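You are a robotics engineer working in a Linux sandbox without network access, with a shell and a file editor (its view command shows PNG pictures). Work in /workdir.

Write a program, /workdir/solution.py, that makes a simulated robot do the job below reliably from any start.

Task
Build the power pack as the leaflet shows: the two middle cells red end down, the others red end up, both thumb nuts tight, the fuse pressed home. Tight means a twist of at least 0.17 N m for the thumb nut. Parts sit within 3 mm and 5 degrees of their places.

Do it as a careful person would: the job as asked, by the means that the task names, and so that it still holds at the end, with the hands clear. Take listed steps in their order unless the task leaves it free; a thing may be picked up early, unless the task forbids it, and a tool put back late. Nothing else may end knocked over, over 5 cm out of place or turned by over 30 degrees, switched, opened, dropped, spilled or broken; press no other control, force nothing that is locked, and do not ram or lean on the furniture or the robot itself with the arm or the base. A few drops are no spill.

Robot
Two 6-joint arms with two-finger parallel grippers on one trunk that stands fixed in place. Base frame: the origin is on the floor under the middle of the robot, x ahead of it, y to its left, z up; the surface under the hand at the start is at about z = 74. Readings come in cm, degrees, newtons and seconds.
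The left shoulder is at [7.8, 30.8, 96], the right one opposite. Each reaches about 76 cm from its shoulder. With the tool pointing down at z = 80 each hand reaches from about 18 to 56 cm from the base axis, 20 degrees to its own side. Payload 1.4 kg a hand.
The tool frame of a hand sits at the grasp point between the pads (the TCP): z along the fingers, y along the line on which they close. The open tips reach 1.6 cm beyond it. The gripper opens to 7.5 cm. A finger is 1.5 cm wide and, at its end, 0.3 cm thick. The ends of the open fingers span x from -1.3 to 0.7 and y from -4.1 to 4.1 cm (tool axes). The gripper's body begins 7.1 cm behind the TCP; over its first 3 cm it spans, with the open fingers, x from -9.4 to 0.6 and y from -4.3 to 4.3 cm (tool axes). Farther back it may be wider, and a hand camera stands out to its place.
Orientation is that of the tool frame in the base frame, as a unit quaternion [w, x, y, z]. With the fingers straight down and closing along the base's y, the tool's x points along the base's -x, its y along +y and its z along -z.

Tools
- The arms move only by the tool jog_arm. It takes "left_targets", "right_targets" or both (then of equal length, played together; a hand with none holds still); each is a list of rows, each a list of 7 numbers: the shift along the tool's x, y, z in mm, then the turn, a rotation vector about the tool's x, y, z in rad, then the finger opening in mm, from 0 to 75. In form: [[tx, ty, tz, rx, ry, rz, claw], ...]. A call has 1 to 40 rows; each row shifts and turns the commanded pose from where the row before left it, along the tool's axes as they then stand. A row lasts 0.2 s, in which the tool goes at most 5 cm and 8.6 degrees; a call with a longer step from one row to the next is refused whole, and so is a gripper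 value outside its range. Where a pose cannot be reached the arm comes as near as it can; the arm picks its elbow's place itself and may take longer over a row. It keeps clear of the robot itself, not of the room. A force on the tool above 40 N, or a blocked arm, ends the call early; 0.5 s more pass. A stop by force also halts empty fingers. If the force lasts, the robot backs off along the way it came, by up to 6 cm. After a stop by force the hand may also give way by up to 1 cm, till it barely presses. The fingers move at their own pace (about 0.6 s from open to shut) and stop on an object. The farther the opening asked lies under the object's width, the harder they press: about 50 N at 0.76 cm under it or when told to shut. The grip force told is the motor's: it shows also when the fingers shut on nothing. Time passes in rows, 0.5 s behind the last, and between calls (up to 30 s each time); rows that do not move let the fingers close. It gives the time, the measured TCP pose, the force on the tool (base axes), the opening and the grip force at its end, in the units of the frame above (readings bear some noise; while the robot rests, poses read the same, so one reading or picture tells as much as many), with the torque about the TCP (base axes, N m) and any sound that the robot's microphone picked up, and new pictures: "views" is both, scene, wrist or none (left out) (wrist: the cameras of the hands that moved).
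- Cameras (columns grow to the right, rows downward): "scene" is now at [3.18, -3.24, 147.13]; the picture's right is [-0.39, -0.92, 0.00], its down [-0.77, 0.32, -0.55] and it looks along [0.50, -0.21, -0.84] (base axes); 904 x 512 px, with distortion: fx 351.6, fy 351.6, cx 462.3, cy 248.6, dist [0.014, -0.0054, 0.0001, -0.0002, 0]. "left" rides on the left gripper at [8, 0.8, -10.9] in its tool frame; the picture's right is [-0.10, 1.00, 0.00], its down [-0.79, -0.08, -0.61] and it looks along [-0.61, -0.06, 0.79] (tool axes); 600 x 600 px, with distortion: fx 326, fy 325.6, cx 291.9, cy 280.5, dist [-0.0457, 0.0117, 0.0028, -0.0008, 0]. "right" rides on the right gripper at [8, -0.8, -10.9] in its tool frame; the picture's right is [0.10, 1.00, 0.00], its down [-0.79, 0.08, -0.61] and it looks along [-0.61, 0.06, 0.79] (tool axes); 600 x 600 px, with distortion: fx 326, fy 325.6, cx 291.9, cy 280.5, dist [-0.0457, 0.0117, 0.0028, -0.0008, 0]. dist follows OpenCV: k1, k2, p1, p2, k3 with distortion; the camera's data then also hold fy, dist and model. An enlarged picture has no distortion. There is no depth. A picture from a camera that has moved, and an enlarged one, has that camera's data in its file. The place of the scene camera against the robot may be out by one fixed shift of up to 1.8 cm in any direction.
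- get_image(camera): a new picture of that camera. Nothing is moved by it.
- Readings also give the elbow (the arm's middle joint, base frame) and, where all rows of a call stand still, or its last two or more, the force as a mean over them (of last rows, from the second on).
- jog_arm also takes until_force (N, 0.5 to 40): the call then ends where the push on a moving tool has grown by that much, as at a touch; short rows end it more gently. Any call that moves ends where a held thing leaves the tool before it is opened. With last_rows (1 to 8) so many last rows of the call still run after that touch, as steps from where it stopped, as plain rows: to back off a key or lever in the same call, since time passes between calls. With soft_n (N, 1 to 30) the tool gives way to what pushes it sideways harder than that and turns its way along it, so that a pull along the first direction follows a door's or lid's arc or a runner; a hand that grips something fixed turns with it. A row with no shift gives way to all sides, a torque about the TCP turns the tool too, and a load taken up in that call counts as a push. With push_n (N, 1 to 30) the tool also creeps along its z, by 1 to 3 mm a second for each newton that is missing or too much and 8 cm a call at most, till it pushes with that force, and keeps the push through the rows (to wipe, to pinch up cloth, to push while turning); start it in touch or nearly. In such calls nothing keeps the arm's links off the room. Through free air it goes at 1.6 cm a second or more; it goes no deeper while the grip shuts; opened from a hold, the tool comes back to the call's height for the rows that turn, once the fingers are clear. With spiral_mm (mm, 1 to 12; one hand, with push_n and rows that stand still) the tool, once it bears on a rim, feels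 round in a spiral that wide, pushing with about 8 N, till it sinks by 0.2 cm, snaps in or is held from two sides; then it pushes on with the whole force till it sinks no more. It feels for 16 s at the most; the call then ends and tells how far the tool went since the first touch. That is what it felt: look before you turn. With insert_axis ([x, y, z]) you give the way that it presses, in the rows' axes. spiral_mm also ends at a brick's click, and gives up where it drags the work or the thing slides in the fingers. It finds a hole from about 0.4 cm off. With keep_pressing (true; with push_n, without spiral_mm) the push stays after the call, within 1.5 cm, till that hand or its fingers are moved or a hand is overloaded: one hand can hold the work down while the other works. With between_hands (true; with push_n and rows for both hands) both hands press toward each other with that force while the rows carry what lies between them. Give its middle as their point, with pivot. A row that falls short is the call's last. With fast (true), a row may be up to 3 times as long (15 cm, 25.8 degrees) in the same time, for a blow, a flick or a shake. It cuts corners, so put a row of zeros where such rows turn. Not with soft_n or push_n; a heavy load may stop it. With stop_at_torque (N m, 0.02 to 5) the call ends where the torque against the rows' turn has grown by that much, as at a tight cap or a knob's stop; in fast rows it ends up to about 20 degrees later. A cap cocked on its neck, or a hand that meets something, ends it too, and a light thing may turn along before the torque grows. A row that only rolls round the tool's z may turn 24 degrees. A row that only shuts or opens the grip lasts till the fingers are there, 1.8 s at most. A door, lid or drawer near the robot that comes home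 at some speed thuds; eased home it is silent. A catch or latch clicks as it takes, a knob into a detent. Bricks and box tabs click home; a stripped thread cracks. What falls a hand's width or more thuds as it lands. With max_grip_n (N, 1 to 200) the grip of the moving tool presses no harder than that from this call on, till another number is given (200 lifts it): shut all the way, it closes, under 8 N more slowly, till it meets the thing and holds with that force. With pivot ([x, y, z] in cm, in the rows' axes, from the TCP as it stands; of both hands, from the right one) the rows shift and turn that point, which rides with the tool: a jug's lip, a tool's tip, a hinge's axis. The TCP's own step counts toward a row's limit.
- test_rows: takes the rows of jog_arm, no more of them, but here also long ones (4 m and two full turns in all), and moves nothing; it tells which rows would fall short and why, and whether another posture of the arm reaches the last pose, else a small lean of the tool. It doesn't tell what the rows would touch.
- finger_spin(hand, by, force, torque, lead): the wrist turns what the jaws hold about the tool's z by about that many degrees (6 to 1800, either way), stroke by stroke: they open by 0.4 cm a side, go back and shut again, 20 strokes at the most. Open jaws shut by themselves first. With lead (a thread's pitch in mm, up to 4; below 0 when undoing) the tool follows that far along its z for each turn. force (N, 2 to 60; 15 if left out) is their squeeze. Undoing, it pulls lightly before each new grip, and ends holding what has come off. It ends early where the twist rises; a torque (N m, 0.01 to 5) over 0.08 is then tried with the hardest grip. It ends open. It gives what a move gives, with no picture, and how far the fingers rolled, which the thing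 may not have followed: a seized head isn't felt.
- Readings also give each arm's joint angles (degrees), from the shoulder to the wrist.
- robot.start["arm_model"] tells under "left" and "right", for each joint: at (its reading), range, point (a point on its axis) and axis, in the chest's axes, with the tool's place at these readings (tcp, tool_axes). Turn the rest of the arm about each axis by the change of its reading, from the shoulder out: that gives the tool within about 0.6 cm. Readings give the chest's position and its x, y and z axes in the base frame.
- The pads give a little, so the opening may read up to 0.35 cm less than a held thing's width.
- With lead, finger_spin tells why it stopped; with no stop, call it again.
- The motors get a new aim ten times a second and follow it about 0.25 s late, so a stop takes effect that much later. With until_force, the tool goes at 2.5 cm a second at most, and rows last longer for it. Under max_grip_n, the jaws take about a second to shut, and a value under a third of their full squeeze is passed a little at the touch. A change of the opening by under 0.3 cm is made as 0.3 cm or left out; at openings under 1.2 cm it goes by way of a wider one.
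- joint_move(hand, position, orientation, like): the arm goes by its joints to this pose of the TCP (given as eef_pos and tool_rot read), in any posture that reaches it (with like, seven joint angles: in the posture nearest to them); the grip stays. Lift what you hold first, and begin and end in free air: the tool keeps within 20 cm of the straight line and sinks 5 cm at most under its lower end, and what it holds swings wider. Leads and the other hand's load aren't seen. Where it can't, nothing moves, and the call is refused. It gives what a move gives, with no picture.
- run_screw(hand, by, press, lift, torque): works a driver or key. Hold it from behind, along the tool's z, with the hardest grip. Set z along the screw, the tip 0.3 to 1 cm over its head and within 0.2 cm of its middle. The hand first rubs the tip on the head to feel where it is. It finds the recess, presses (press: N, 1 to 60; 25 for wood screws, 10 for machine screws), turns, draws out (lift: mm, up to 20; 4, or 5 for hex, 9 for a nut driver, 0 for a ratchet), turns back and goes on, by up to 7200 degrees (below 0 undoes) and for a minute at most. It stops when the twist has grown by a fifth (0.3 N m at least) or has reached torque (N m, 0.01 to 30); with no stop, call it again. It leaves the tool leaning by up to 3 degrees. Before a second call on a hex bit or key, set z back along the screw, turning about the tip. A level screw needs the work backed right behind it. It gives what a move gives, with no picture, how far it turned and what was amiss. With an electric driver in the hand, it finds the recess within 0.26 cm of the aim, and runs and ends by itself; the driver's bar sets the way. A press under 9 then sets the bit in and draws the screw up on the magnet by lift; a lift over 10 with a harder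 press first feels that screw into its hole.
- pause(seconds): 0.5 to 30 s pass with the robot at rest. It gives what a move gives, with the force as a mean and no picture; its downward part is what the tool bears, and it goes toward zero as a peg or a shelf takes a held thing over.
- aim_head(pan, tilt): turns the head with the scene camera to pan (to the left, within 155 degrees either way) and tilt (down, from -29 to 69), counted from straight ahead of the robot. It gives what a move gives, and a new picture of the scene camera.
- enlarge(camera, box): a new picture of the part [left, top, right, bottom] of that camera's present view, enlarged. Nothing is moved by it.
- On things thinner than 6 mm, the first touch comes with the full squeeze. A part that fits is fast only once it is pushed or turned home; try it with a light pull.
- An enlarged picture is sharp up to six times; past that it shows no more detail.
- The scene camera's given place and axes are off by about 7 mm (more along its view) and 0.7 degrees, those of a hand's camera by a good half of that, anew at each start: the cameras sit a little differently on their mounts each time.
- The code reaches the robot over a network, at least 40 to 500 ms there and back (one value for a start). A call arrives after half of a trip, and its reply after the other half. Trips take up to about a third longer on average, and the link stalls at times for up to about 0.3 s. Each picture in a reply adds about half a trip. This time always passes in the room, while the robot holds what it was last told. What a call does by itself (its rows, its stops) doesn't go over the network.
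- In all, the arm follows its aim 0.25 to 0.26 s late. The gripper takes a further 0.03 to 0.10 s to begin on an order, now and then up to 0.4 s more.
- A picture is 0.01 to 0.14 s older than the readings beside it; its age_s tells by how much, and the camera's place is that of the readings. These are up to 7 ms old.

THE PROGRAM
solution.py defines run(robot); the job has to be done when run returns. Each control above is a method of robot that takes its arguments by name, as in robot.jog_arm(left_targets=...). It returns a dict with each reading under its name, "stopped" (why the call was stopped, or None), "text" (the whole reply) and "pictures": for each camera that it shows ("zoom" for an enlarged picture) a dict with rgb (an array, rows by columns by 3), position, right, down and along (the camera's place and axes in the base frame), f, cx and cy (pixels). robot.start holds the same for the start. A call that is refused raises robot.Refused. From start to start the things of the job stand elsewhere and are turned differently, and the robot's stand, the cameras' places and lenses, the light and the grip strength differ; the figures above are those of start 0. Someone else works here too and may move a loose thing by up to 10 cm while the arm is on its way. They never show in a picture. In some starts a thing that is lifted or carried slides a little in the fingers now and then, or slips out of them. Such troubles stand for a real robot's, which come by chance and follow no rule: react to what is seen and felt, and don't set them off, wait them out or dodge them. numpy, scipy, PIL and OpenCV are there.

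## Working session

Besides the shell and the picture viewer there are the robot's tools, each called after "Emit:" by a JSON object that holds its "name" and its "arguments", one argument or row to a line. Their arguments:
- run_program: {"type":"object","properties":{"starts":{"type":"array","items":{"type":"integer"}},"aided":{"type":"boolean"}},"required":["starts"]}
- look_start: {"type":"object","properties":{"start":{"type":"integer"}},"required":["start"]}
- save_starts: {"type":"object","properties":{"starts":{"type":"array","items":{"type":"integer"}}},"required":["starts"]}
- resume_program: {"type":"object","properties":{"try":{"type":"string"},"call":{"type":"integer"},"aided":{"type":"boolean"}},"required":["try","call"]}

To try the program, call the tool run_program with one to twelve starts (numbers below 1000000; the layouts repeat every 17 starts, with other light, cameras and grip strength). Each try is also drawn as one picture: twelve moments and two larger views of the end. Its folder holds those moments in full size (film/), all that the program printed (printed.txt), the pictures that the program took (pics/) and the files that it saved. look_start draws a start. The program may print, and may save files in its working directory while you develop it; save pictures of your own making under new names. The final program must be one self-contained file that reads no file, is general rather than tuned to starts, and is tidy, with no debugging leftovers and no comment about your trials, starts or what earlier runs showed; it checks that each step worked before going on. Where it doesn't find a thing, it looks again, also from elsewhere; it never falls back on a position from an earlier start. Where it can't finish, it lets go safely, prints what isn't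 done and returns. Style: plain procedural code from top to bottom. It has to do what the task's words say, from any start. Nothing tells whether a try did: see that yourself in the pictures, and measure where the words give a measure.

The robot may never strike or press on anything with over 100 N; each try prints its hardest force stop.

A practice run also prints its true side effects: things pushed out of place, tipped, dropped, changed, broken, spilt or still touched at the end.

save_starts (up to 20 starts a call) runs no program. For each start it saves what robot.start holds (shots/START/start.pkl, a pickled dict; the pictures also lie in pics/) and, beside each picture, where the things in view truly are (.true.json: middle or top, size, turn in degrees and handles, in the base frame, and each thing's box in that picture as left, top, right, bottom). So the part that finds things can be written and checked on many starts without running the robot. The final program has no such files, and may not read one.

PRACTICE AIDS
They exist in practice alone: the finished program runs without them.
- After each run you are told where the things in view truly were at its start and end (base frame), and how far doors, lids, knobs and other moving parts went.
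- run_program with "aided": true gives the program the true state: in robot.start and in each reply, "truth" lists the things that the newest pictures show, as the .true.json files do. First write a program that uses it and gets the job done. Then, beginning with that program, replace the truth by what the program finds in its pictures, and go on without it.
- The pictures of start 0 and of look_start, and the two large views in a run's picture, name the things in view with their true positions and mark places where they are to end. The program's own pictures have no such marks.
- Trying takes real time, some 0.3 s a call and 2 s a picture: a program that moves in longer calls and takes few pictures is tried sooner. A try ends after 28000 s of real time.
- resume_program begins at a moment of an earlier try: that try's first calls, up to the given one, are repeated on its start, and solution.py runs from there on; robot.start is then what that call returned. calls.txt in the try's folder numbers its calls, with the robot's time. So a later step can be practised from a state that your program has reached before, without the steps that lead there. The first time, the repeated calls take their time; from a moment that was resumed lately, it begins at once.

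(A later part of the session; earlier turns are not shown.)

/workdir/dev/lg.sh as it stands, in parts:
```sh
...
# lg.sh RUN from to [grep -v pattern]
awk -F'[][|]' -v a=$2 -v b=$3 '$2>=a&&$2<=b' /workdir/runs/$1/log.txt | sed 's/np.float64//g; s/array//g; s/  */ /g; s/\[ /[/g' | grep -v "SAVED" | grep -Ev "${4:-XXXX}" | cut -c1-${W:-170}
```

Emit:
{"name": "run_program", "arguments": {
  "starts": [2999,3000,3001,3002,3003,3004,3005,3006,3007,3008,3009,3010]
}}

```text
start 2999: the program ran to its end; ended at 1409 s after 582 calls; force stops 0; side effects: none; picture: runs/058_start2999/film.png
truly, at the start (base frame, cm): pack base middle [49.7, -0.4, 78.9], turned -82.0 degrees; cell middle [62.8, 22.2, 77.2], turned -151.0 degrees; cell middle [56.6, 17.2, 77.6], turned -86.0 degrees; cell middle [60.2, 6.7, 77.2], turned -150.0 degrees; cell middle [50.9, 21.4, 77.6], turned -86.0 degrees; cell middle [51.2, 16.8, 77.6], turned -86.0 degrees; cell middle [40.1, 0.2, 77.2], turned -159.0 degrees; spacer frame middle [41.0, 17.1, 74.4], turned -87.0 degrees; wide contact cap middle [39.7, -23.7, 74.6], turned -51.0 degrees; narrow contact cap middle [33.8, 10.0, 74.6], turned -9.0 degrees; protection board middle [58.7, -32.3, 75.4], turned -124.0 degrees; thumb nut middle [35.8, -10.3, 74.7], turned 106.0 degrees; thumb nut middle [36.6, -4.4, 74.7], turned -88.0 degrees; fuse middle [39.3, -15.6, 74.4], turned -76.0 degrees; pink plug middle [38.1, 28.0, 74.5], turned -90.0 degrees; purple plug middle [38.1, 32.5, 74.5], turned -90.0 degrees
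truly, at the end (base frame, cm): pack base middle [39.5, -7.7, 78.9], turned -89.0 degrees; cell middle [41.2, -10.3, 78.5], turned 102.0 degrees; cell middle [37.7, -5.0, 78.5], turned -119.0 degrees; cell middle [37.9, -10.4, 78.5], turned 141.0 degrees; cell middle [41.1, -4.9, 78.5], turned 121.0 degrees; cell middle [37.8, -7.7, 78.5], turned 128.0 degrees; cell middle [41.2, -7.6, 78.5], turned -94.0 degrees; spacer frame middle [39.5, -7.6, 80.6], turned -89.0 degrees; wide contact cap middle [39.5, -6.3, 81.7], turned 91.0 degrees; narrow contact cap middle [39.5, -10.3, 81.7], turned 91.0 degrees; protection board middle [39.5, -7.7, 82.4], turned -89.0 degrees; thumb nut middle [39.6, -13.3, 83.3], turned -55.0 degrees; thumb nut middle [39.3, -2.1, 83.3], turned -16.0 degrees; fuse middle [39.5, -7.8, 84.3], turned 91.0 degrees; blue plug middle [38.1, 41.5, 74.6], turned -90.0 degrees; white plug middle [37.9, 37.0, 74.6], turned -90.0 degrees
The pack is built.

start 3000: the program ran to its end; ended at 1431 s after 619 calls; force stops 0; side effects: none; picture: runs/058_start3000/film.png
truly, at the start (base frame, cm): pack base middle [45.5, -1.5, 78.9], turned -90.0 degrees; cell middle [60.0, 15.3, 77.2], turned 19.0 degrees; cell middle [49.9, 16.7, 77.6], turned -90.0 degrees; cell middle [59.7, 7.4, 77.2], turned 151.0 degrees; cell middle [45.0, 26.3, 77.2], turned 175.0 degrees; cell middle [44.5, 16.7, 77.6], turned -90.0 degrees; cell middle [35.8, 0.7, 77.2], turned 41.0 degrees; spacer frame middle [34.3, 22.3, 74.4], turned 178.0 degrees; wide contact cap middle [56.1, -14.3, 74.6], turned -17.0 degrees; narrow contact cap middle [35.9, -24.1, 74.6], turned 45.0 degrees; protection board middle [55.3, -31.1, 75.4], turned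 -88.0 degrees; thumb nut middle [31.6, -13.9, 74.7], turned 46.0 degrees; thumb nut middle [32.9, -7.8, 74.7], turned 83.0 degrees; fuse middle [36.5, -34.6, 74.4], turned 116.0 degrees; blue plug middle [33.1, 41.5, 74.6], turned -90.0 degrees; white plug middle [32.9, 37.0, 74.6], turned -90.0 degrees
truly, at the end (base frame, cm): pack base middle [40.6, 5.5, 78.9], turned -111.0 degrees; cell middle [41.2, 2.4, 78.5], turned -56.0 degrees; cell middle [40.0, 8.7, 78.5], turned 177.0 degrees; cell middle [38.1, 3.6, 78.5], turned 72.0 degrees; cell middle [39.0, 6.1, 78.5], turned 64.0 degrees; cell middle [43.2, 7.5, 78.5], turned 149.0 degrees; spacer frame middle [40.6, 5.5, 80.6], turned 69.0 degrees; wide contact cap middle [41.1, 6.8, 81.7], turned 68.0 degrees; narrow contact cap middle [39.6, 3.0, 81.7], turned 68.0 degrees; protection board middle [40.6, 5.6, 82.4], turned -111.0 degrees; thumb nut middle [42.6, 10.8, 83.3], turned 31.0 degrees; thumb nut middle [38.6, 0.3, 83.3], turned 154.0 degrees; fuse middle [40.6, 5.5, 84.3], turned 68.0 degrees; blue plug middle [33.1, 41.5, 74.6], turned -90.0 degrees; white plug middle [32.9, 37.0, 74.6], turned -90.0 degrees; purple plug middle [33.2, 32.5, 74.5], turned -90.0 degrees
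[279] T: something has slipped out of the right hand
[356] T: the cell is not where it was
The pack is built.

start 3001: the program ran to its end; ended at 1599 s after 635 calls; force stops 0; side effects: none; picture: runs/058_start3001/film.png
truly, at the start (base frame, cm): pack base middle [36.7, -3.4, 78.9], turned -87.0 degrees; cell middle [38.5, 26.1, 77.2], turned 122.0 degrees; cell middle [44.0, 13.4, 77.6], turned -102.0 degrees; cell middle [43.1, 8.9, 77.6], turned -102.0 degrees; cell middle [39.7, 19.0, 77.6], turned -102.0 degrees; cell middle [38.7, 14.5, 77.6], turned -102.0 degrees; cell middle [25.5, -0.2, 77.2], turned 32.0 degrees; spacer frame middle [23.7, 17.6, 74.4], turned -92.0 degrees; wide contact cap middle [47.0, -7.0, 74.6], turned 167.0 degrees; narrow contact cap middle [29.0, -15.9, 74.6], turned 83.0 degrees; protection board middle [35.0, -40.3, 75.4], turned -60.0 degrees; thumb nut middle [20.6, 3.2, 74.7], turned -110.0 degrees; thumb nut middle [30.3, -27.0, 74.7], turned 180.0 degrees; fuse middle [47.7, -25.0, 74.4], turned -97.0 degrees; board rest middle [37.2, -22.2, 75.0], turned -90.0 degrees; cell holder middle [41.4, 13.9, 74.8], turned -102.0 degrees
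truly, at the end (base frame, cm): pack base middle [35.6, -3.7, 78.9], turned -99.0 degrees; cell middle [37.3, -4.0, 78.5], turned 154.0 degrees; cell middle [33.5, -6.1, 78.5], turned 164.0 degrees; cell middle [34.4, -0.7, 78.5], turned 176.0 degrees; cell middle [36.9, -6.6, 78.5], turned -171.0 degrees; cell middle [33.9, -3.4, 78.5], turned 136.0 degrees; cell middle [37.7, -1.3, 78.5], turned 145.0 degrees; spacer frame middle [35.6, -3.7, 80.6], turned -99.0 degrees; wide contact cap middle [35.8, -2.3, 81.7], turned -100.0 degrees; narrow contact cap middle [35.2, -6.3, 81.7], turned 81.0 degrees; protection board middle [35.6, -3.6, 82.4], turned -99.0 degrees; thumb nut middle [36.5, 1.9, 83.3], turned 176.0 degrees; thumb nut middle [34.7, -9.2, 83.3], turned -98.0 degrees; fuse middle [35.6, -3.7, 84.3], turned 80.0 degrees; blue plug middle [23.1, 41.5, 74.6], turned -90.0 degrees; white plug middle [22.9, 37.0, 74.6], turned -90.0 degrees
[1367] T: the fingers did not shut on the fuse
The pack is built.

start 3002: the program ran to its end; ended at 1512 s after 623 calls; force stops 0; side effects: none; picture: runs/058_start3002/film.png
truly, at the start (base frame, cm): pack base middle [56.0, 1.4, 78.9], turned 165.0 degrees; cell middle [64.7, 24.5, 77.2], turned -93.0 degrees; cell middle [53.6, 16.0, 77.6], turned -90.0 degrees; cell middle [53.6, 11.4, 77.6], turned -90.0 degrees; cell middle [40.7, 22.5, 77.2], turned 8.0 degrees; cell middle [48.2, 16.0, 77.6], turned -90.0 degrees; cell middle [43.5, -9.7, 77.2], turned 118.0 degrees; spacer frame middle [37.6, 12.7, 74.4], turned -105.0 degrees; wide contact cap middle [39.1, -16.8, 74.6], turned 149.0 degrees; narrow contact cap middle [42.2, -26.6, 74.6], turned -54.0 degrees; protection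 board middle [62.3, -18.2, 75.4], turned -89.0 degrees; thumb nut middle [42.3, -2.7, 74.7], turned -41.0 degrees; thumb nut middle [37.1, -0.8, 74.7], turned 178.0 degrees; fuse middle [34.0, -24.7, 74.4], turned -119.0 degrees; blue plug middle [38.1, 41.5, 74.6], turned -90.0 degrees; white plug middle [37.9, 37.0, 74.6], turned -90.0 degrees
truly, at the end (base frame, cm): pack base middle [39.7, -10.4, 78.9], turned -143.0 degrees; cell middle [36.6, -10.7, 78.5], turned 150.0 degrees; cell middle [42.9, -10.2, 78.5], turned 174.0 degrees; cell middle [40.9, -7.4, 78.5], turned -101.0 degrees; cell middle [40.8, -11.8, 78.5], turned -60.0 degrees; cell middle [38.6, -13.3, 78.5], turned 61.0 degrees; cell middle [38.7, -9.0, 78.5], turned -150.0 degrees; spacer frame middle [39.7, -10.4, 80.6], turned -144.0 degrees; wide contact cap middle [40.8, -9.6, 81.7], turned -144.0 degrees; narrow contact cap middle [37.6, -12.0, 81.7], turned 37.0 degrees; protection board middle [39.8, -10.4, 82.4], turned -143.0 degrees; thumb nut middle [35.2, -13.7, 83.3], turned -132.0 degrees; thumb nut middle [44.2, -7.1, 83.3], turned -20.0 degrees; fuse middle [39.8, -10.4, 84.3], turned 37.0 degrees; blue plug middle [38.1, 41.5, 74.6], turned -90.0 degrees; white plug middle [37.9, 37.0, 74.6], turned -90.0 degrees
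[172] T: the fingers did not shut on the nut
The pack is built.

start 3003: the program ran to its end; ended at 1626 s after 673 calls; force stops 0; side effects: none; picture: runs/058_start3003/film.png
truly, at the start (base frame, cm): pack base middle [55.7, 0.2, 78.9], turned -167.0 degrees; cell middle [64.0, 22.8, 77.2], turned -36.0 degrees; cell middle [57.3, 16.6, 77.6], turned -98.0 degrees; cell middle [56.6, 12.0, 77.6], turned -98.0 degrees; cell middle [52.6, 21.9, 77.6], turned -98.0 degrees; cell middle [51.9, 17.3, 77.6], turned -98.0 degrees; cell middle [37.3, -0.4, 77.2], turned 151.0 degrees; spacer frame middle [40.7, 14.6, 74.4], turned -93.0 degrees; wide contact cap middle [44.6, -20.4, 74.6], turned 151.0 degrees; narrow contact cap middle [61.6, -13.4, 74.6], turned 8.0 degrees; protection board middle [43.7, -32.9, 75.4], turned -72.0 degrees; thumb nut middle [33.7, -24.3, 74.7], turned 82.0 degrees; thumb nut middle [38.2, -6.4, 74.7], turned -63.0 degrees; fuse middle [48.3, -16.4, 74.4], turned 114.0 degrees; pink plug middle [38.1, 28.0, 74.5], turned -90.0 degrees; purple plug middle [38.1, 32.5, 74.5], turned -90.0 degrees
truly, at the end (base frame, cm): pack base middle [38.4, -10.3, 78.9], turned -105.0 degrees; cell middle [36.1, -12.4, 78.5], turned -131.0 degrees; cell middle [37.5, -7.2, 78.5], turned -176.0 degrees; cell middle [39.4, -13.3, 78.5], turned 135.0 degrees; cell middle [40.8, -8.1, 78.5], turned -180.0 degrees; cell middle [36.7, -9.8, 78.5], turned 120.0 degrees; cell middle [40.0, -10.7, 78.5], turned -126.0 degrees; spacer frame middle [38.4, -10.3, 80.6], turned -105.0 degrees; wide contact cap middle [38.8, -8.9, 81.7], turned 74.0 degrees; narrow contact cap middle [37.8, -12.8, 81.7], turned 75.0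 degrees; protection board middle [38.4, -10.3, 82.4], turned -105.0 degrees; thumb nut middle [39.8, -4.8, 83.3], turned -163.0 degrees; thumb nut middle [37.0, -15.7, 83.3], turned -27.0 degrees; fuse middle [38.4, -10.3, 84.3], turned -105.0 degrees; blue plug middle [38.1, 41.5, 74.6], turned -90.0 degrees; white plug middle [37.9, 37.0, 74.6], turned -90.0 degrees
[622] T: the frame is not where it was
The pack is built.

start 3004: the program ran to its end; ended at 1346 s after 535 calls; force stops 0; side effects: none; picture: runs/058_start3004/film.png
truly, at the start (base frame, cm): pack base middle [46.6, -2.9, 78.9], turned -95.0 degrees; cell middle [59.2, 20.4, 77.2], turned -17.0 degrees; cell middle [50.8, 16.9, 77.6], turned -60.0 degrees; cell middle [58.1, 2.8, 77.2], turned -175.0 degrees; cell middle [43.8, 18.3, 77.6], turned -60.0 degrees; cell middle [46.1, 14.3, 77.6], turned -60.0 degrees; cell middle [35.0, 3.2, 77.2], turned -18.0 degrees; spacer frame middle [33.0, 17.9, 74.4], turned -99.0 degrees; wide contact cap middle [36.8, -23.0, 74.6], turned -159.0 degrees; narrow contact cap middle [57.3, -2.8, 74.6], turned 3.0 degrees; protection board middle [50.8, -23.0, 75.9], turned 164.0 degrees; thumb nut middle [30.7, -12.0, 74.7], turned 113.0 degrees; thumb nut middle [35.8, -13.3, 74.7], turned 83.0 degrees; fuse middle [39.6, -35.6, 74.4], turned -25.0 degrees; blue plug middle [33.1, 41.5, 74.6], turned -90.0 degrees; white plug middle [32.9, 37.0, 74.6], turned -90.0 degrees
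truly, at the end (base frame, cm): pack base middle [36.2, -0.6, 78.9], turned -115.0 degrees; cell middle [36.7, -3.7, 78.5], turned -116.0 degrees; cell middle [35.9, 2.6, 78.5], turned -172.0 degrees; cell middle [33.5, -2.3, 78.5], turned 107.0 degrees; cell middle [37.7, -1.3, 78.5], turned 44.0 degrees; cell middle [34.6, 0.2, 78.5], turned 104.0 degrees; spacer frame middle [36.2, -0.6, 80.6], turned -114.0 degrees; wide contact cap middle [36.8, 0.7, 81.7], turned -115.0 degrees; narrow contact cap middle [35.1, -3.1, 81.7], turned 66.0 degrees; protection board middle [36.3, -0.5, 82.4], turned -115.0 degrees; thumb nut middle [38.5, 4.5, 83.3], turned -96.0 degrees; thumb nut middle [33.9, -5.7, 83.3], turned 153.0 degrees; fuse middle [36.3, -0.6, 84.3], turned 66.0 degrees; blue plug middle [33.1, 41.5, 74.6], turned -90.0 degrees; white plug middle [32.9, 37.0, 74.6], turned -90.0 degrees; purple plug middle [33.2, 32.5, 74.5], turned -90.0 degrees
The pack is built.

start 3005: the program ran to its end; ended at 1423 s after 585 calls; force stops 0; side effects: none; picture: runs/058_start3005/film.png
truly, at the start (base frame, cm): pack base middle [49.9, -5.7, 78.9], turned -135.0 degrees; cell middle [57.5, 10.1, 77.2], turned -85.0 degrees; cell middle [49.3, 12.3, 77.6], turned -94.0 degrees; cell middle [49.0, 7.7, 77.6], turned -94.0 degrees; cell middle [44.3, 17.3, 77.6], turned -94.0 degrees; cell middle [43.9, 12.7, 77.6], turned -94.0 degrees; cell middle [29.2, -7.6, 77.2], turned 85.0 degrees; spacer frame middle [31.3, 9.0, 74.4], turned -100.0 degrees; wide contact cap middle [31.2, -38.9, 74.6], turned -83.0 degrees; protection board middle [35.8, -23.8, 75.4], turned -116.0 degrees; thumb nut middle [35.5, -2.7, 74.7], turned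 -9.0 degrees; thumb nut middle [37.7, -11.8, 74.7], turned 175.0 degrees; fuse middle [54.1, -18.3, 74.4], turned 7.0 degrees; blue plug middle [33.1, 36.5, 74.6], turned -90.0 degrees; board rest middle [47.2, -27.2, 75.0], turned -90.0 degrees; white plug middle [32.9, 32.0, 74.6], turned -90.0 degrees
truly, at the end (base frame, cm): pack base middle [37.4, -6.3, 78.9], turned -131.0 degrees; cell middle [34.3, -7.2, 78.5], turned 174.0 degrees; cell middle [36.9, -9.5, 78.5], turned -145.0 degrees; cell middle [37.9, -3.2, 78.5], turned 143.0 degrees; cell middle [36.1, -5.2, 78.5], turned -69.0 degrees; cell middle [38.6, -7.4, 78.5], turned -103.0 degrees; cell middle [40.4, -5.5, 78.5], turned 171.0 degrees; spacer frame middle [37.4, -6.4, 80.6], turned -131.0 degrees; wide contact cap middle [38.3, -5.3, 81.7], turned 48.0 degrees; narrow contact cap middle [35.6, -8.4, 81.7], turned 49.0 degrees; protection board middle [37.3, -6.4, 82.4], turned -131.0 degrees; thumb nut middle [33.7, -10.6, 83.3], turned 109.0 degrees; thumb nut middle [41.0, -2.1, 83.3], turned 31.0 degrees; fuse middle [37.4, -6.4, 84.3], turned -131.0 degrees; blue plug middle [33.1, 36.5, 74.6], turned -90.0 degrees; white plug middle [32.9, 32.0, 74.6], turned -90.0 degrees
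The pack is built.

start 3006: the program ran to its end; ended at 1337 s after 548 calls; force stops 0; side effects: none; picture: runs/058_start3006/film.png
truly, at the start (base frame, cm): pack base middle [34.4, -0.1, 78.9], turned -90.0 degrees; cell middle [47.2, 15.1, 77.2], turned -154.0 degrees; cell middle [43.3, 15.0, 77.2], turned -141.0 degrees; cell middle [46.4, 4.1, 77.2], turned 58.0 degrees; cell middle [34.7, 21.7, 77.6], turned -90.0 degrees; cell middle [34.7, 17.1, 77.6], turned -90.0 degrees; cell middle [34.7, 12.5, 77.6], turned -90.0 degrees; spacer frame middle [22.6, 15.0, 74.4], turned -74.0 degrees; wide contact cap middle [37.4, -33.6, 74.6], turned 98.0 degrees; narrow contact cap middle [45.1, -4.2, 74.6], turned -157.0 degrees; protection board middle [34.6, -20.3, 76.2], turned -31.0 degrees; thumb nut middle [21.2, -2.6, 74.7], turned -70.0 degrees; thumb nut middle [23.1, -7.1, 74.7], turned -83.0 degrees; fuse middle [22.2, -30.8, 74.4], turned -86.0 degrees; board rest middle [32.8, -19.5, 75.0], turned -101.0 degrees; cell holder middle [37.4, 17.1, 74.8], turned -90.0 degrees
truly, at the end (base frame, cm): pack base middle [35.3, -1.1, 78.9], turned -100.0 degrees; cell middle [36.4, -4.0, 78.5], turned -165.0 degrees; cell middle [34.1, 1.9, 78.5], turned 121.0 degrees; cell middle [33.2, -3.4, 78.5], turned 13.0 degrees; cell middle [37.0, -1.4, 78.5], turned 24.0 degrees; cell middle [33.6, -0.7, 78.5], turned -94.0 degrees; cell middle [37.4, 1.3, 78.5], turned -130.0 degrees; spacer frame middle [35.2, -1.1, 80.6], turned -100.0 degrees; wide contact cap middle [35.5, 0.2, 81.7], turned -101.0 degrees; narrow contact cap middle [34.8, -3.7, 81.7], turned -101.0 degrees; protection board middle [35.2, -1.1, 82.4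], turned -100.0 degrees; thumb nut middle [34.3, -6.6, 83.3], turned -49.0 degrees; thumb nut middle [36.3, 4.5, 83.3], turned 18.0 degrees; fuse middle [35.2, -1.1, 84.3], turned 79.0 degrees; blue plug middle [23.1, 41.5, 74.6], turned -90.0 degrees; white plug middle [22.9, 37.0, 74.6], turned -90.0 degrees
[384] T: the frame is not where it was
The pack is built.

start 3007: the program ran to its end; ended at 1613 s after 648 calls; force stops 0; side effects: none; picture: runs/058_start3007/film.png
truly, at the start (base frame, cm): pack base middle [59.4, -2.3, 78.9], turned 86.0 degrees; cell middle [64.8, 12.4, 77.2], turned -142.0 degrees; cell middle [56.6, 16.4, 77.6], turned -109.0 degrees; cell middle [55.1, 12.0, 77.6], turned -109.0 degrees; cell middle [52.9, 22.5, 77.6], turned -109.0 degrees; cell middle [51.4, 18.1, 77.6], turned -109.0 degrees; cell middle [37.8, -7.4, 77.2], turned -51.0 degrees; spacer frame middle [41.4, 16.1, 74.4], turned -88.0 degrees; wide contact cap middle [37.5, -16.1, 74.6], turned -53.0 degrees; narrow contact cap middle [37.6, -23.7, 74.6], turned 103.0 degrees; protection board middle [50.4, -39.9, 75.4], turned -39.0 degrees; thumb nut middle [49.6, 2.5, 74.7], turned -15.0 degrees; thumb nut middle [44.9, 3.9, 74.7], turned -62.0 degrees; fuse middle [53.4, -14.6, 74.6], turned 14.0 degrees; blue plug middle [38.1, 41.5, 74.6], turned -90.0 degrees; white plug middle [37.9, 37.0, 74.6], turned -90.0 degrees
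truly, at the end (base frame, cm): pack base middle [37.3, 3.8, 78.9], turned 64.0 degrees; cell middle [37.0, 6.9, 78.5], turned 40.0 degrees; cell middle [37.7, 0.6, 78.5], turned -133.0 degrees; cell middle [34.6, 2.1, 78.5], turned -97.0 degrees; cell middle [35.8, 4.5, 78.5], turned 14.0 degrees; spacer frame middle [37.3, 3.7, 80.6], turned -116.0 degrees; wide contact cap middle [36.7, 2.5, 81.7], turned 63.0 degrees; narrow contact cap middle [38.5, 6.2, 81.7], turned 64.0 degrees; protection board middle [37.3, 3.7, 82.4], turned 63.0 degrees; thumb nut middle [34.8, -1.3, 83.3], turned -79.0 degrees; thumb nut middle [39.8, 8.8, 83.3], turned 54.0 degrees; fuse middle [37.3, 3.7, 84.3], turned -117.0 degrees; blue plug middle [38.1, 41.5, 74.6], turned -90.0 degrees; white plug middle [37.9, 37.0, 74.6], turned -90.0 degrees; purple plug middle [38.2, 32.5, 74.5], turned -90.0 degrees; pink plug middle [38.4, 28.0, 74.5], turned -91.0 degrees
The pack is built.

start 3008: the program ran to its end; ended at 1326 s after 490 calls; force stops 0; side effects: none; picture: runs/058_start3008/film.png
truly, at the start (base frame, cm): pack base middle [51.8, -2.5, 78.9], turned -134.0 degrees; cell middle [55.4, 15.1, 77.2], turned -79.0 degrees; cell middle [49.0, 17.8, 77.6], turned -92.0 degrees; cell middle [48.9, 13.2, 77.6], turned -92.0 degrees; cell middle [43.7, 22.6, 77.6], turned -92.0 degrees; cell middle [43.6, 18.0, 77.6], turned -92.0 degrees; cell middle [31.2, -0.1, 77.2], turned 94.0 degrees; spacer frame middle [30.9, 10.5, 74.4], turned -93.0 degrees; wide contact cap middle [48.8, -38.0, 74.6], turned 151.0 degrees; narrow contact cap middle [33.1, -37.5, 74.6], turned 166.0 degrees; protection board middle [55.8, -21.9, 75.4], turned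 -85.0 degrees; thumb nut middle [40.0, -23.3, 74.7], turned -134.0 degrees; thumb nut middle [38.4, 5.2, 74.7], turned -71.0 degrees; fuse middle [30.7, -29.3, 74.4], turned 133.0 degrees; blue plug middle [33.1, 41.5, 74.6], turned -90.0 degrees; white plug middle [32.9, 37.0, 74.6], turned -90.0 degrees
truly, at the end (base frame, cm): pack base middle [38.0, -6.6, 78.9], turned 179.0 degrees; cell middle [40.6, -8.4, 78.5], turned -33.0 degrees; cell middle [35.3, -8.2, 78.5], turned -21.0 degrees; cell middle [35.3, -4.8, 78.5], turned -101.0 degrees; cell middle [40.7, -4.9, 78.5], turned 78.0 degrees; cell middle [38.0, -4.9, 78.5], turned -137.0 degrees; cell middle [37.9, -8.3, 78.5], turned 178.0 degrees; spacer frame middle [37.9, -6.6, 80.6], turned 178.0 degrees; wide contact cap middle [39.3, -6.6, 81.7], turned 179.0 degrees; narrow contact cap middle [35.2, -6.5, 81.7], turned 179.0 degrees; protection board middle [38.0, -6.6, 82.4], turned 179.0 degrees; thumb nut middle [43.6, -6.7, 83.3], turned 22.0 degrees; thumb nut middle [32.4, -6.5, 83.3], turned -144.0 degrees; fuse middle [38.1, -6.6, 84.3], turned 179.0 degrees; blue plug middle [33.1, 41.5, 74.6], turned -90.0 degrees; white plug middle [32.9, 37.0, 74.6], turned -90.0 degrees
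The pack is built.

start 3009: the program ran to its end; ended at 1404 s after 594 calls; force stops 0; side effects: none; picture: runs/058_start3009/film.png
truly, at the start (base frame, cm): pack base middle [49.3, -1.8, 78.9], turned -88.0 degrees; cell middle [55.1, 30.1, 77.2], turned -114.0 degrees; cell middle [55.4, 16.2, 77.6], turned -85.0 degrees; cell middle [61.6, -5.3, 77.2], turned -59.0 degrees; cell middle [49.6, 20.3, 77.6], turned -85.0 degrees; cell middle [50.0, 15.7, 77.6], turned -85.0 degrees; cell middle [35.2, 14.9, 77.2], turned -122.0 degrees; spacer frame middle [42.1, 16.6, 74.4], turned -90.0 degrees; wide contact cap middle [35.0, -27.5, 74.6], turned -86.0 degrees; narrow contact cap middle [60.2, -35.5, 74.6], turned -81.0 degrees; protection board middle [43.4, -33.5, 75.4], turned -89.0 degrees; thumb nut middle [39.4, -1.3, 74.7], turned -172.0 degrees; thumb nut middle [38.4, -16.9, 74.7], turned 147.0 degrees; fuse middle [53.7, -41.5, 74.4], turned -51.0 degrees; blue plug middle [38.1, 41.5, 74.6], turned -90.0 degrees; white plug middle [37.9, 37.0, 74.6], turned -90.0 degrees
truly, at the end (base frame, cm): pack base middle [38.7, -5.0, 78.9], turned -96.0 degrees; cell middle [40.7, -2.5, 78.5], turned 171.0 degrees; cell middle [40.1, -7.9, 78.5], turned -109.0 degrees; cell middle [36.7, -7.5, 78.5], turned -10.0 degrees; cell middle [37.0, -4.8, 78.5], turned -51.0 degrees; cell middle [37.3, -2.2, 78.5], turned -169.0 degrees; cell middle [40.4, -5.2, 78.5], turned 8.0 degrees; spacer frame middle [38.7, -5.0, 80.6], turned -96.0 degrees; wide contact cap middle [38.8, -3.7, 81.7], turned -97.0 degrees; narrow contact cap middle [38.4, -7.7, 81.7], turned -97.0 degrees; protection board middle [38.7, -5.0, 82.4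], turned -96.0 degrees; thumb nut middle [39.3, 0.6, 83.3], turned -179.0 degrees; thumb nut middle [38.1, -10.6, 83.3], turned -77.0 degrees; fuse middle [38.7, -5.0, 84.3], turned 83.0 degrees; blue plug middle [38.1, 41.5, 74.6], turned -90.0 degrees; white plug middle [37.9, 37.0, 74.6], turned -90.0 degrees
[466] T: the frame is not where it was
The pack is built.

start 3010: the program ran to its end; ended at 1369 s after 565 calls; force stops 0; side effects: none; picture: runs/058_start3010/film.png
truly, at the start (base frame, cm): pack base middle [50.5, -12.4, 78.9], turned -14.0 degrees; cell middle [58.9, 6.3, 77.2], turned 147.0 degrees; cell middle [49.9, 7.0, 77.6], turned -97.0 degrees; cell middle [49.3, 2.5, 77.6], turned -97.0 degrees; cell middle [45.1, 12.3, 77.6], turned -97.0 degrees; cell middle [44.6, 7.7, 77.6], turned -97.0 degrees; cell middle [31.4, -10.9, 77.2], turned -178.0 degrees; spacer frame middle [34.8, 5.8, 74.4], turned -90.0 degrees; wide contact cap middle [36.1, -18.6, 74.6], turned -31.0 degrees; narrow contact cap middle [48.3, -48.5, 74.6], turned -46.0 degrees; protection board middle [58.8, -37.6, 75.8], turned -176.0 degrees; thumb nut middle [32.5, -6.1, 74.7], turned -84.0 degrees; thumb nut middle [33.9, -33.0, 74.7], turned -160.0 degrees; fuse middle [37.7, -40.2, 74.4], turned 47.0 degrees; blue plug middle [33.1, 31.5, 74.6], turned -90.0 degrees; white plug middle [32.9, 27.0, 74.6], turned -90.0 degrees
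truly, at the end (base frame, cm): pack base middle [41.6, -16.1, 78.9], turned -22.0 degrees; cell middle [43.4, -18.6, 78.5], turned -36.0 degrees; cell middle [44.7, -15.5, 78.5], turned -156.0 degrees; cell middle [38.4, -16.6, 78.5], turned -162.0 degrees; cell middle [40.9, -17.7, 78.5], turned -105.0 degrees; cell middle [42.2, -14.5, 78.5], turned 67.0 degrees; spacer frame middle [41.6, -16.1, 80.6], turned 158.0 degrees; wide contact cap middle [40.3, -15.6, 81.7], turned -22.0 degrees; narrow contact cap middle [44.0, -17.1, 81.7], turned -22.0 degrees; protection board middle [41.5, -16.0, 82.4], turned -22.0 degrees; thumb nut middle [46.8, -18.1, 83.3], turned -75.0 degrees; thumb nut middle [36.4, -14.0, 83.3], turned 93.0 degrees; fuse middle [41.6, -16.1, 84.3], turned -22.0 degrees; blue plug middle [33.1, 31.5, 74.6], turned -90.0 degrees; white plug middle [32.9, 27.0, 74.6], turned -90.0 degrees; purple plug middle [33.2, 22.5, 74.5], turned -90.0 degrees
[93] T: the wide cap is not where it was
The pack is built.
```

```bash
cd /workdir/dev; cat st.sh; ./st.sh 058 2>&1 | cut -c1-220; sed -i 's/05\[4-7\]/058/' t_bias.py; python3 t_bias.py | tail -30
```

```text
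#!/bin/bash
# st.sh RUNPREFIX : a short summary for each try
for d in /workdir/runs/$1*; do l=$d/log.txt; echo "$(basename $d): enters $(grep -c ENTER $l) trims $(grep -c ' trim' $l) renew $(grep -c renew_aim $l) drag $(grep -c '> drag' $l) tamp $(grep -c '> tamp' $l) putdown $(grep -c '> put_down' $l) fails: $(grep 'ENTER' $l | grep False | grep -v fuse | awk '{print $3 $4}' | uniq -c | tr -s ' \n' ' ') fuse $(grep -c 'ENTER fuse' $l) snd $(grep SOUND $l | awk '{print $3}' | tr '\n' ' ')"; grep "TROUBLE\|STOP" $l | cut -c1-120; done
058_start2999: enters 14 trims 21 renew 32 drag 0 tamp 0 putdown 4 fails:  fuse 1 snd snap 
058_start3000: enters 13 trims 17 renew 28 drag 1 tamp 0 putdown 2 fails:  fuse 1 snd snap 
[114|278] STOP jog_arm stopped in row 24 (right hand): the held thing left the tool; the commanded pose is now the measu
[115|279] TROUBLE something has slipped out of the right hand
[148|356] TROUBLE the cell is not where it was
058_start3001: enters 19 trims 37 renew 28 drag 0 tamp 0 putdown 1 fails:  fuse 7 snd snap 
[526|1367] TROUBLE the fingers did not shut on the fuse
058_start3002: enters 14 trims 24 renew 32 drag 0 tamp 0 putdown 5 fails:  1 outercell  fuse 1 snd snap 
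[62|172] TROUBLE the fingers did not shut on the nut
058_start3003: enters 25 trims 29 renew 36 drag 0 tamp 0 putdown 4 fails:  11 outercell 1 thumbnut  fuse 1 snd snap 
[274|622] TROUBLE the frame is not where it was
058_start3004: enters 13 trims 18 renew 21 drag 0 tamp 0 putdown 1 fails:  fuse 1 snd snap 
058_start3005: enters 13 trims 25 renew 24 drag 0 tamp 1 putdown 4 fails:  fuse 1 snd snap 
058_start3006: enters 14 trims 18 renew 23 drag 0 tamp 0 putdown 1 fails:  fuse 1 snd snap 
[168|384] TROUBLE the frame is not where it was
058_start3007: enters 15 trims 30 renew 41 drag 1 tamp 0 putdown 5 fails:  2 middlecell  fuse 1 snd snap 
058_start3008: enters 14 trims 20 renew 18 drag 0 tamp 0 putdown 0 fails:  fuse 1 snd snap 
058_start3009: enters 15 trims 20 renew 23 drag 0 tamp 0 putdown 3 fails:  fuse 1 snd snap 
[210|466] TROUBLE the frame is not where it was
058_start3010: enters 13 trims 16 renew 22 drag 0 tamp 0 putdown 3 fails:  fuse 1 snd snap 
[31|93] TROUBLE the wide cap is not where it was
058_start2999  r 0 1 0 [0.91 0.41] [-0.01 -0.06 -0.06] [-0.07 -0.07 -0.07] [-0.05  0.   -0.05]
058_start2999  r 0 2 0 [-0.92 -0.38] [ 0.01  0.05 -0.06] [ 0.05 -0.01 -0.04] [-0.02  0.01 -0.13]
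058_start3000  l 0 1 0 [ 0.99 -0.1 ] [-0.03 -0.03 -0.01] [ 0.01  0.01 -0.01] [ 0.01  0.   -0.06]
058_start3000  r 0 2 0 [0.84 0.53] [ 0.07 -0.1  -0.05] [ 0.08 -0.06 -0.07] [ 0.03 -0.01 -0.03]
058_start3001  l 0 1 0 [-0.63  0.77] [0.02 0.01 0.05] [-0.08 -0.    0.04] [-0.07  0.02  0.05]
058_start3001  r 0 2 0 [0.83 0.56] [ 0.04 -0.11 -0.08] [-0.01 -0.08 -0.09] [-0.01 -0.07 -0.09]
058_start3002  r 0 1 0 [-0.4  -0.91] [0.12 0.11 0.02] [0.08 0.07 0.01] [0.08 0.05 0.1 ]
058_start3002  r 0 2 0 [ 0.12 -0.99] [-0.01  0.07 -0.05] [-0.01  0.03 -0.07] [-0.06  0.06 -0.16]
058_start3003  r 0 1 1 [1.   0.06] [-0.05 -0.1  -0.06] [-0.09 -0.05 -0.08] [-0.08 -0.03 -0.11]
058_start3003  r 0 2 0 [1.   0.05] [ 0.01 -0.03  0.01] [-0.03 -0.07 -0.01] [ 0.01 -0.02  0.03]
058_start3004  l 0 1 0 [ 0.85 -0.53] [ 0.02 -0.06 -0.03] [ 0.05 -0.05 -0.04] [ 0.06 -0.01 -0.05]
058_start3004  r 0 2 0 [ 0.92 -0.4 ] [ 0.09 -0.07 -0.14] [ 0.01  0.   -0.16] [ 0.03  0.   -0.01]
058_start3005  r 0 1 0 [ 0.34 -0.94] [ 0.04  0.01 -0.16] [-0.02 -0.02 -0.15] [-0.02 -0.05 -0.09]
058_start3005  l 0 2 0 [-0.63  0.78] [-0.05  0.02 -0.03] [-0.01  0.02 -0.03] [0.06 0.01 0.07]
058_start3006  l 0 1 0 [ 0.83 -0.56] [-0.04 -0.07 -0.04] [-0.03 -0.03 -0.04] [-0.01 -0.03 -0.04]
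058_start3006  r 0 2 0 [ 0.16 -0.99] [ 0.02  0.02 -0.05] [-0.1  -0.03 -0.05] [-0.1   0.03 -0.03]
058_start3007  l 0 1 0 [ 0.7  -0.72] [-0.02  0.12 -0.2 ] [-0.04  0.03 -0.2 ] [ 0.02  0.01 -0.09]
058_start3007  r -10 2 0 [0.59 0.81] [-0.03  0.06  0.16] [ 0.06  0.   -0.14] [-0.04 -0.05 -0.15]
058_start3008  r 0 1 0 [ 0.35 -0.94] [0.03 0.02 0.  ] [ 0.11 -0.04  0.  ] [0.08 0.01 0.04]
058_start3008  r 0 2 0 [ 0.74 -0.67] [ 0.06  0.12 -0.11] [ 0.06 -0.01 -0.09] [ 0.08 -0.    0.03]
058_start3009  r 0 1 0 [0.95 0.31] [ 0.02 -0.08 -0.06] [-0.02 -0.07 -0.08] [ 0.05 -0.02  0.  ]
058_start3009  r 0 2 0 [0.83 0.56] [-0.01 -0.03 -0.06] [-0.01 -0.02 -0.08] [ 0.    0.   -0.06]
058_start3010  r 0 1 0 [-1.   -0.08] [ 0.07 -0.01  0.02] [-0.01 -0.03  0.  ] [0.01 0.06 0.07]
058_start3010  r 0 2 0 [ 0.57 -0.82] [-0.   -0.07 -0.13] [ 0.02 -0.   -0.1 ] [-0.02  0.05 -0.06]
0 0 17 [ 0.03 -0.02 -0.06  0.   -0.03 -0.07  0.    0.   -0.03] [0.04 0.07 0.05 0.06 0.04 0.05 0.05 0.04 0.07]
0 1 6 [-0.01 -0.   -0.04 -0.02 -0.   -0.05  0.01 -0.   -0.02] [0.03 0.06 0.08 0.04 0.03 0.07 0.05 0.02 0.06]
10 0 0 [nan nan nan nan nan nan nan nan nan] [nan nan nan nan nan nan nan nan nan]
10 1 0 [nan nan nan nan nan nan nan nan nan] [nan nan nan nan nan nan nan nan nan]/workdir/dev/t_bias.py:29: RuntimeWarning: Mean of empty slice.
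  s=rows[(rows[:,0]==lean)&(rows[:,1]==h)]; print(lean,h,len(s),s[:,4:].mean(0),s[:,4:].std(0))
numpy/_core/_methods.py:136: RuntimeWarning: invalid value encountered in divide
  ret = um.true_divide(
numpy/_core/_methods.py:222: RuntimeWarning: Degrees of freedom <= 0 for slice
  ret = _var(a, axis=axis, dtype=dtype, out=out, ddof=ddof,
numpy/_core/_methods.py:180: RuntimeWarning: invalid value encountered in divide
  arrmean = um.true_divide(arrmean, div, out=arrmean,
numpy/_core/_methods.py:211: RuntimeWarning: invalid value encountered in divide
  ret = um.true_divide(
```

```bash
cd /workdir/runs; for r in 058_start3000 058_start3001 058_start3002; do echo "## $r"; grep -B5 -A1 "TROUBLE" $r/log.txt | sed 's/np.float64//g; s/array//g; s/  */ /g; s/\[ /[/g' | cut -c1-170 | grep -v SAVED; done; grep -c "ODD" 058*/log.txt | grep -v ":0"; grep -h "ENTER.*False" 058*/log.txt | cut -c1-130
```

```text
## 058_start3000
[102|250] > renew_aim left
[104|251] hold cell score [0.77, 0.78] change [-0. 0. 0. 0. -0. 0.] vs grip [-0.16 -0.01 0.21 -0.2 0.36 -0.05] w 1.69
[109|263] grasp right cell lean 20 miss [0.08 0.04 0.06 0.17 -0.01 -0.35] w 1.69 q [12. 35. 111. 28. -66. 98.]
[112|272] > renew_aim right
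[114|278] STOP jog_arm stopped in row 24 (right hand): the held thing left the tool; the commanded pose is now the measured one
[115|279] TROUBLE something has slipped out of the right hand
[115|279] at drive < move < fly < travel < bring < place_part < seat_part < persist
--
[136|321] > drag cell
[138|328] locate cell True [0.64, 0.81, 0.63] moved [0.29 -0.18 -0.22] turn [-8.58 -1.42 -0.93] at [38.44 2.34 77.33]
[145|342] locate cell True [0.86] moved [-1.04 0.63 -0.03] turn [-7.47 -7.1 -0.4 ] at [42.98 2.46 77.3 ]
[145|342] > pick_up cell right
[148|356] locate cell False [0.15, 0.16, 0.15] moved [0. 0. 0.] turn [0. 0. 0.] at [42.98 2.46 77.3 ]
[148|356] TROUBLE the cell is not where it was
[148|356] at find_again < pick_up < take < fetch < place_part < seat_part < persist
## 058_start3001
[513|1338] grasp right fuse lean 10 miss [-0.05 -0.01 0.13 0.04 -0. -0.05] w 2.78 q [5. 44. 97. 29. 3. 13.]
[515|1341] hold fuse score [0.85, 0.86] change [-0. 0.04 0.01 0.45 0.06 0.11] vs grip [-0.05 0.04 0.15 0.45 0.06 0.11] w 2.78
[515|1341] > hand_over right None
[517|1346] hold fuse score [1.0] change [-0. 0. 0. 0. -0. -0.] vs grip [-0.05 0.04 0.15 0.45 0.06 0.11] w 2.78
[526|1367] grasp left fuse lean 10 miss [0.34 -0.25 3.54 0.62 -0.33 0.06] w 2.3 q [-45. -1. 130. 7. -18. -64.]
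[526|1367] TROUBLE the fingers did not shut on the fuse
[526|1367] at grasp < grasp < hand_over < fetch < place_part < seat_part < persist
## 058_start3002
[52|145] hold cell score [0.92, 0.95] change [0. -0. 0. -0. 0. -0.] vs grip [-0.09 0.03 -0.05 0.55 0.27 0.01] w 1.72
[55|152] PLAN (([56.1, 1.1]), (165.0), (109.8)) (([41., -12.]), (-125.0), (1.4)) [('nut', ([42., -3.]))] 4.8s
[55|152] > pick_up nut right
[57|161] locate nut True [0.95] moved [-0.23 -0. 0.09] turn [-0.08 0.57 2.01] at [42.18 -2.99 74.08]
[62|172] grasp right nut lean 0 miss [0.33 0.4 3.82 -0.57 0.65 -0.21] w 3.78 q [40. 57. 62. 61. -0. -44.]
[62|172] TROUBLE the fingers did not shut on the nut
[62|172] at grasp < grasp < pick_up < set_aside < ready_base < persist
[569|1384]  ENTER fuse [0. 0.] False [-0.05 -0.03  0.91 -0.07 -0.21  0.02] [-6.6, 6.2, 0.2]
[606|1408]  ENTER fuse [0. 0.] False [-0.05  0.04  1.21  0.3  -0.09 -0.14] [-2.2, 2.1, 1.1]
[560|1441]  ENTER fuse [0. 0.] False [ 0.03 -0.03  1.2   0.31  0.06  0.21] [-5.2, 5.5, 0.3]
[570|1462]  ENTER fuse [0. 0.] False [ 0.13 -0.05  1.15  0.11 -0.1   0.2 ] [-3.0, 4.2, 1.3]
[582|1487]  ENTER fuse [-0.08 -0.  ] False [-0.06  0.02  1.19  0.18 -0.16  0.29] [-1.7, 2.2, 1.6]
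[588|1500]  ENTER fuse [0.08 0.  ] False [-0.01  0.08  1.23 -0.51 -0.04  0.47] [-3.4, 2.5, 1.5]
[598|1522]  ENTER fuse [-0.    0.09] False [-0.04  0.1   1.15  0.02  0.28  0.36] [-1.2, 1.6, 0.3]
[608|1543]  ENTER fuse [ 0.   -0.09] False [ 0.   -0.01  1.19 -0.03 -0.03  0.25] [-3.2, 3.3, 1.3]
[622|1572]  ENTER fuse [-0.17 -0.  ] False [-0.19  0.    0.98  0.07  0.03 -0.06] [-3.7, 3.6, -0.3]
[252|596]  ENTER outer cell 4 [0. 0.] False [ 0.02  0.09  1.14  0.5   0.18 -0.02] [1.6, -2.5, 0.1]
[610|1488]  ENTER fuse [0. 0.] False [ 0.01 -0.04  0.89  0.14  0.08  0.05] [-0.1, -0.6, 2.4]
[222|530]  ENTER outer cell 4 [0. 0.] False [ 0.03  0.3   1.16  0.23 -0.15  0.38] [1.2, -1.5, 3.1]
[226|538]  ENTER outer cell 4 [0. 0.] False [-0.17  0.14  1.13 -0.11 -0.01  0.16] [3.5, -3.3, 3.0]
[230|545]  ENTER outer cell 4 [-0.08  0.  ] False [-0.13  0.21  1.15  0.46 -0.43  0.34] [2.0, -3.0, 1.5]
[234|552]  ENTER outer cell 4 [ 0.08 -0.  ] False [ 0.09  0.39  1.17  0.53 -0.45  0.26] [4.7, -4.9, 0.9]
[238|559]  ENTER outer cell 4 [-0.    0.09] False [ 0.06  0.35  1.12  0.33 -0.29 -0.02] [0.8, -1.2, 0.2]
[242|566]  ENTER outer cell 4 [ 0.   -0.09] False [-0.13  0.24  1.11  0.27 -0.2   0.47] [-4.5, 5.1, -0.3]
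[246|573]  ENTER outer cell 4 [-0.16  0.  ] False [-0.23  0.16  1.12  0.18 -0.21  0.42] [2.7, -3.0, 1.9]
[250|580]  ENTER outer cell 4 [ 0.16 -0.  ] False [-0.02  0.4   1.14  0.48 -0.43  0.4 ] [1.8, -1.1, 2.7]
[254|587]  ENTER outer cell 4 [-0.1   0.12] False [-0.12  0.39  1.12  0.26 -0.3   0.43] [-0.7, -0.7, 1.4]
[258|594]  ENTER outer cell 4 [-0.1  -0.12] False [-0.08  0.28  1.15  0.32 -0.44  0.46] [6.1, -6.2, 3.1]
[262|601]  ENTER outer cell 4 [0.06 0.15] False [-0.19  0.42  1.14  0.08 -0.01  0.44] [2.3, -3.1, 2.2]
[412|928]  ENTER thumb nut 1 [0. 0.] False [ 0.04  0.01  0.5  -0.25 -0.41 -0.08] [-1.6, -1.0, 1.3]
[660|1602]  ENTER fuse [0. 0.] False [-0.02 -0.02  0.91  0.69  1.87 -0.03] [-3.6, -1.7, -0.2]
[522|1320]  ENTER fuse [0. 0.] False [ 0.   -0.03  0.86  0.11  0.23  0.27] [-2.7, 3.2, -0.1]
[562|1379]  ENTER fuse [0. 0.] False [-0.06 -0.04  1.02  0.08 -0.17 -0.18] [-7.5, 6.9, -2.0]
[535|1314]  ENTER fuse [0. 0.] False [-0.02  0.06  0.91  0.08  0.6  -0.23] [-3.1, 3.9, -0.9]
[127|348]  ENTER middle cell 1 [0. 0.] False [-0.4   0.02  1.29  0.16  0.37 -0.44] [2.3, -4.0, 3.9]
[131|356]  ENTER middle cell 1 [0. 0.] False [-0.46 -0.15  1.28 -0.22  0.67 -0.36] [1.6, -2.3, 2.7]
[635|1587]  ENTER fuse [0. 0.] False [ 0.05  0.02  1.07 -0.09 -0.24  0.02] [-4.5, 5.2, -0.8]
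[477|1298]  ENTER fuse [0. 0.] False [-0.07 -0.03  0.89  0.28 -0.02  0.1 ] [-3.1, 3.7, 0.4]
[580|1379]  ENTER fuse [0. 0.] False [-0.06 -0.03  1.03  0.06  0.32 -0.51] [-5.1, 5.0, 0.3]
[552|1345]  ENTER fuse [0. 0.] False [-0.05 -0.02  0.99  0.11  0.11  0.02] [-2.2, -1.0, 1.8]
```

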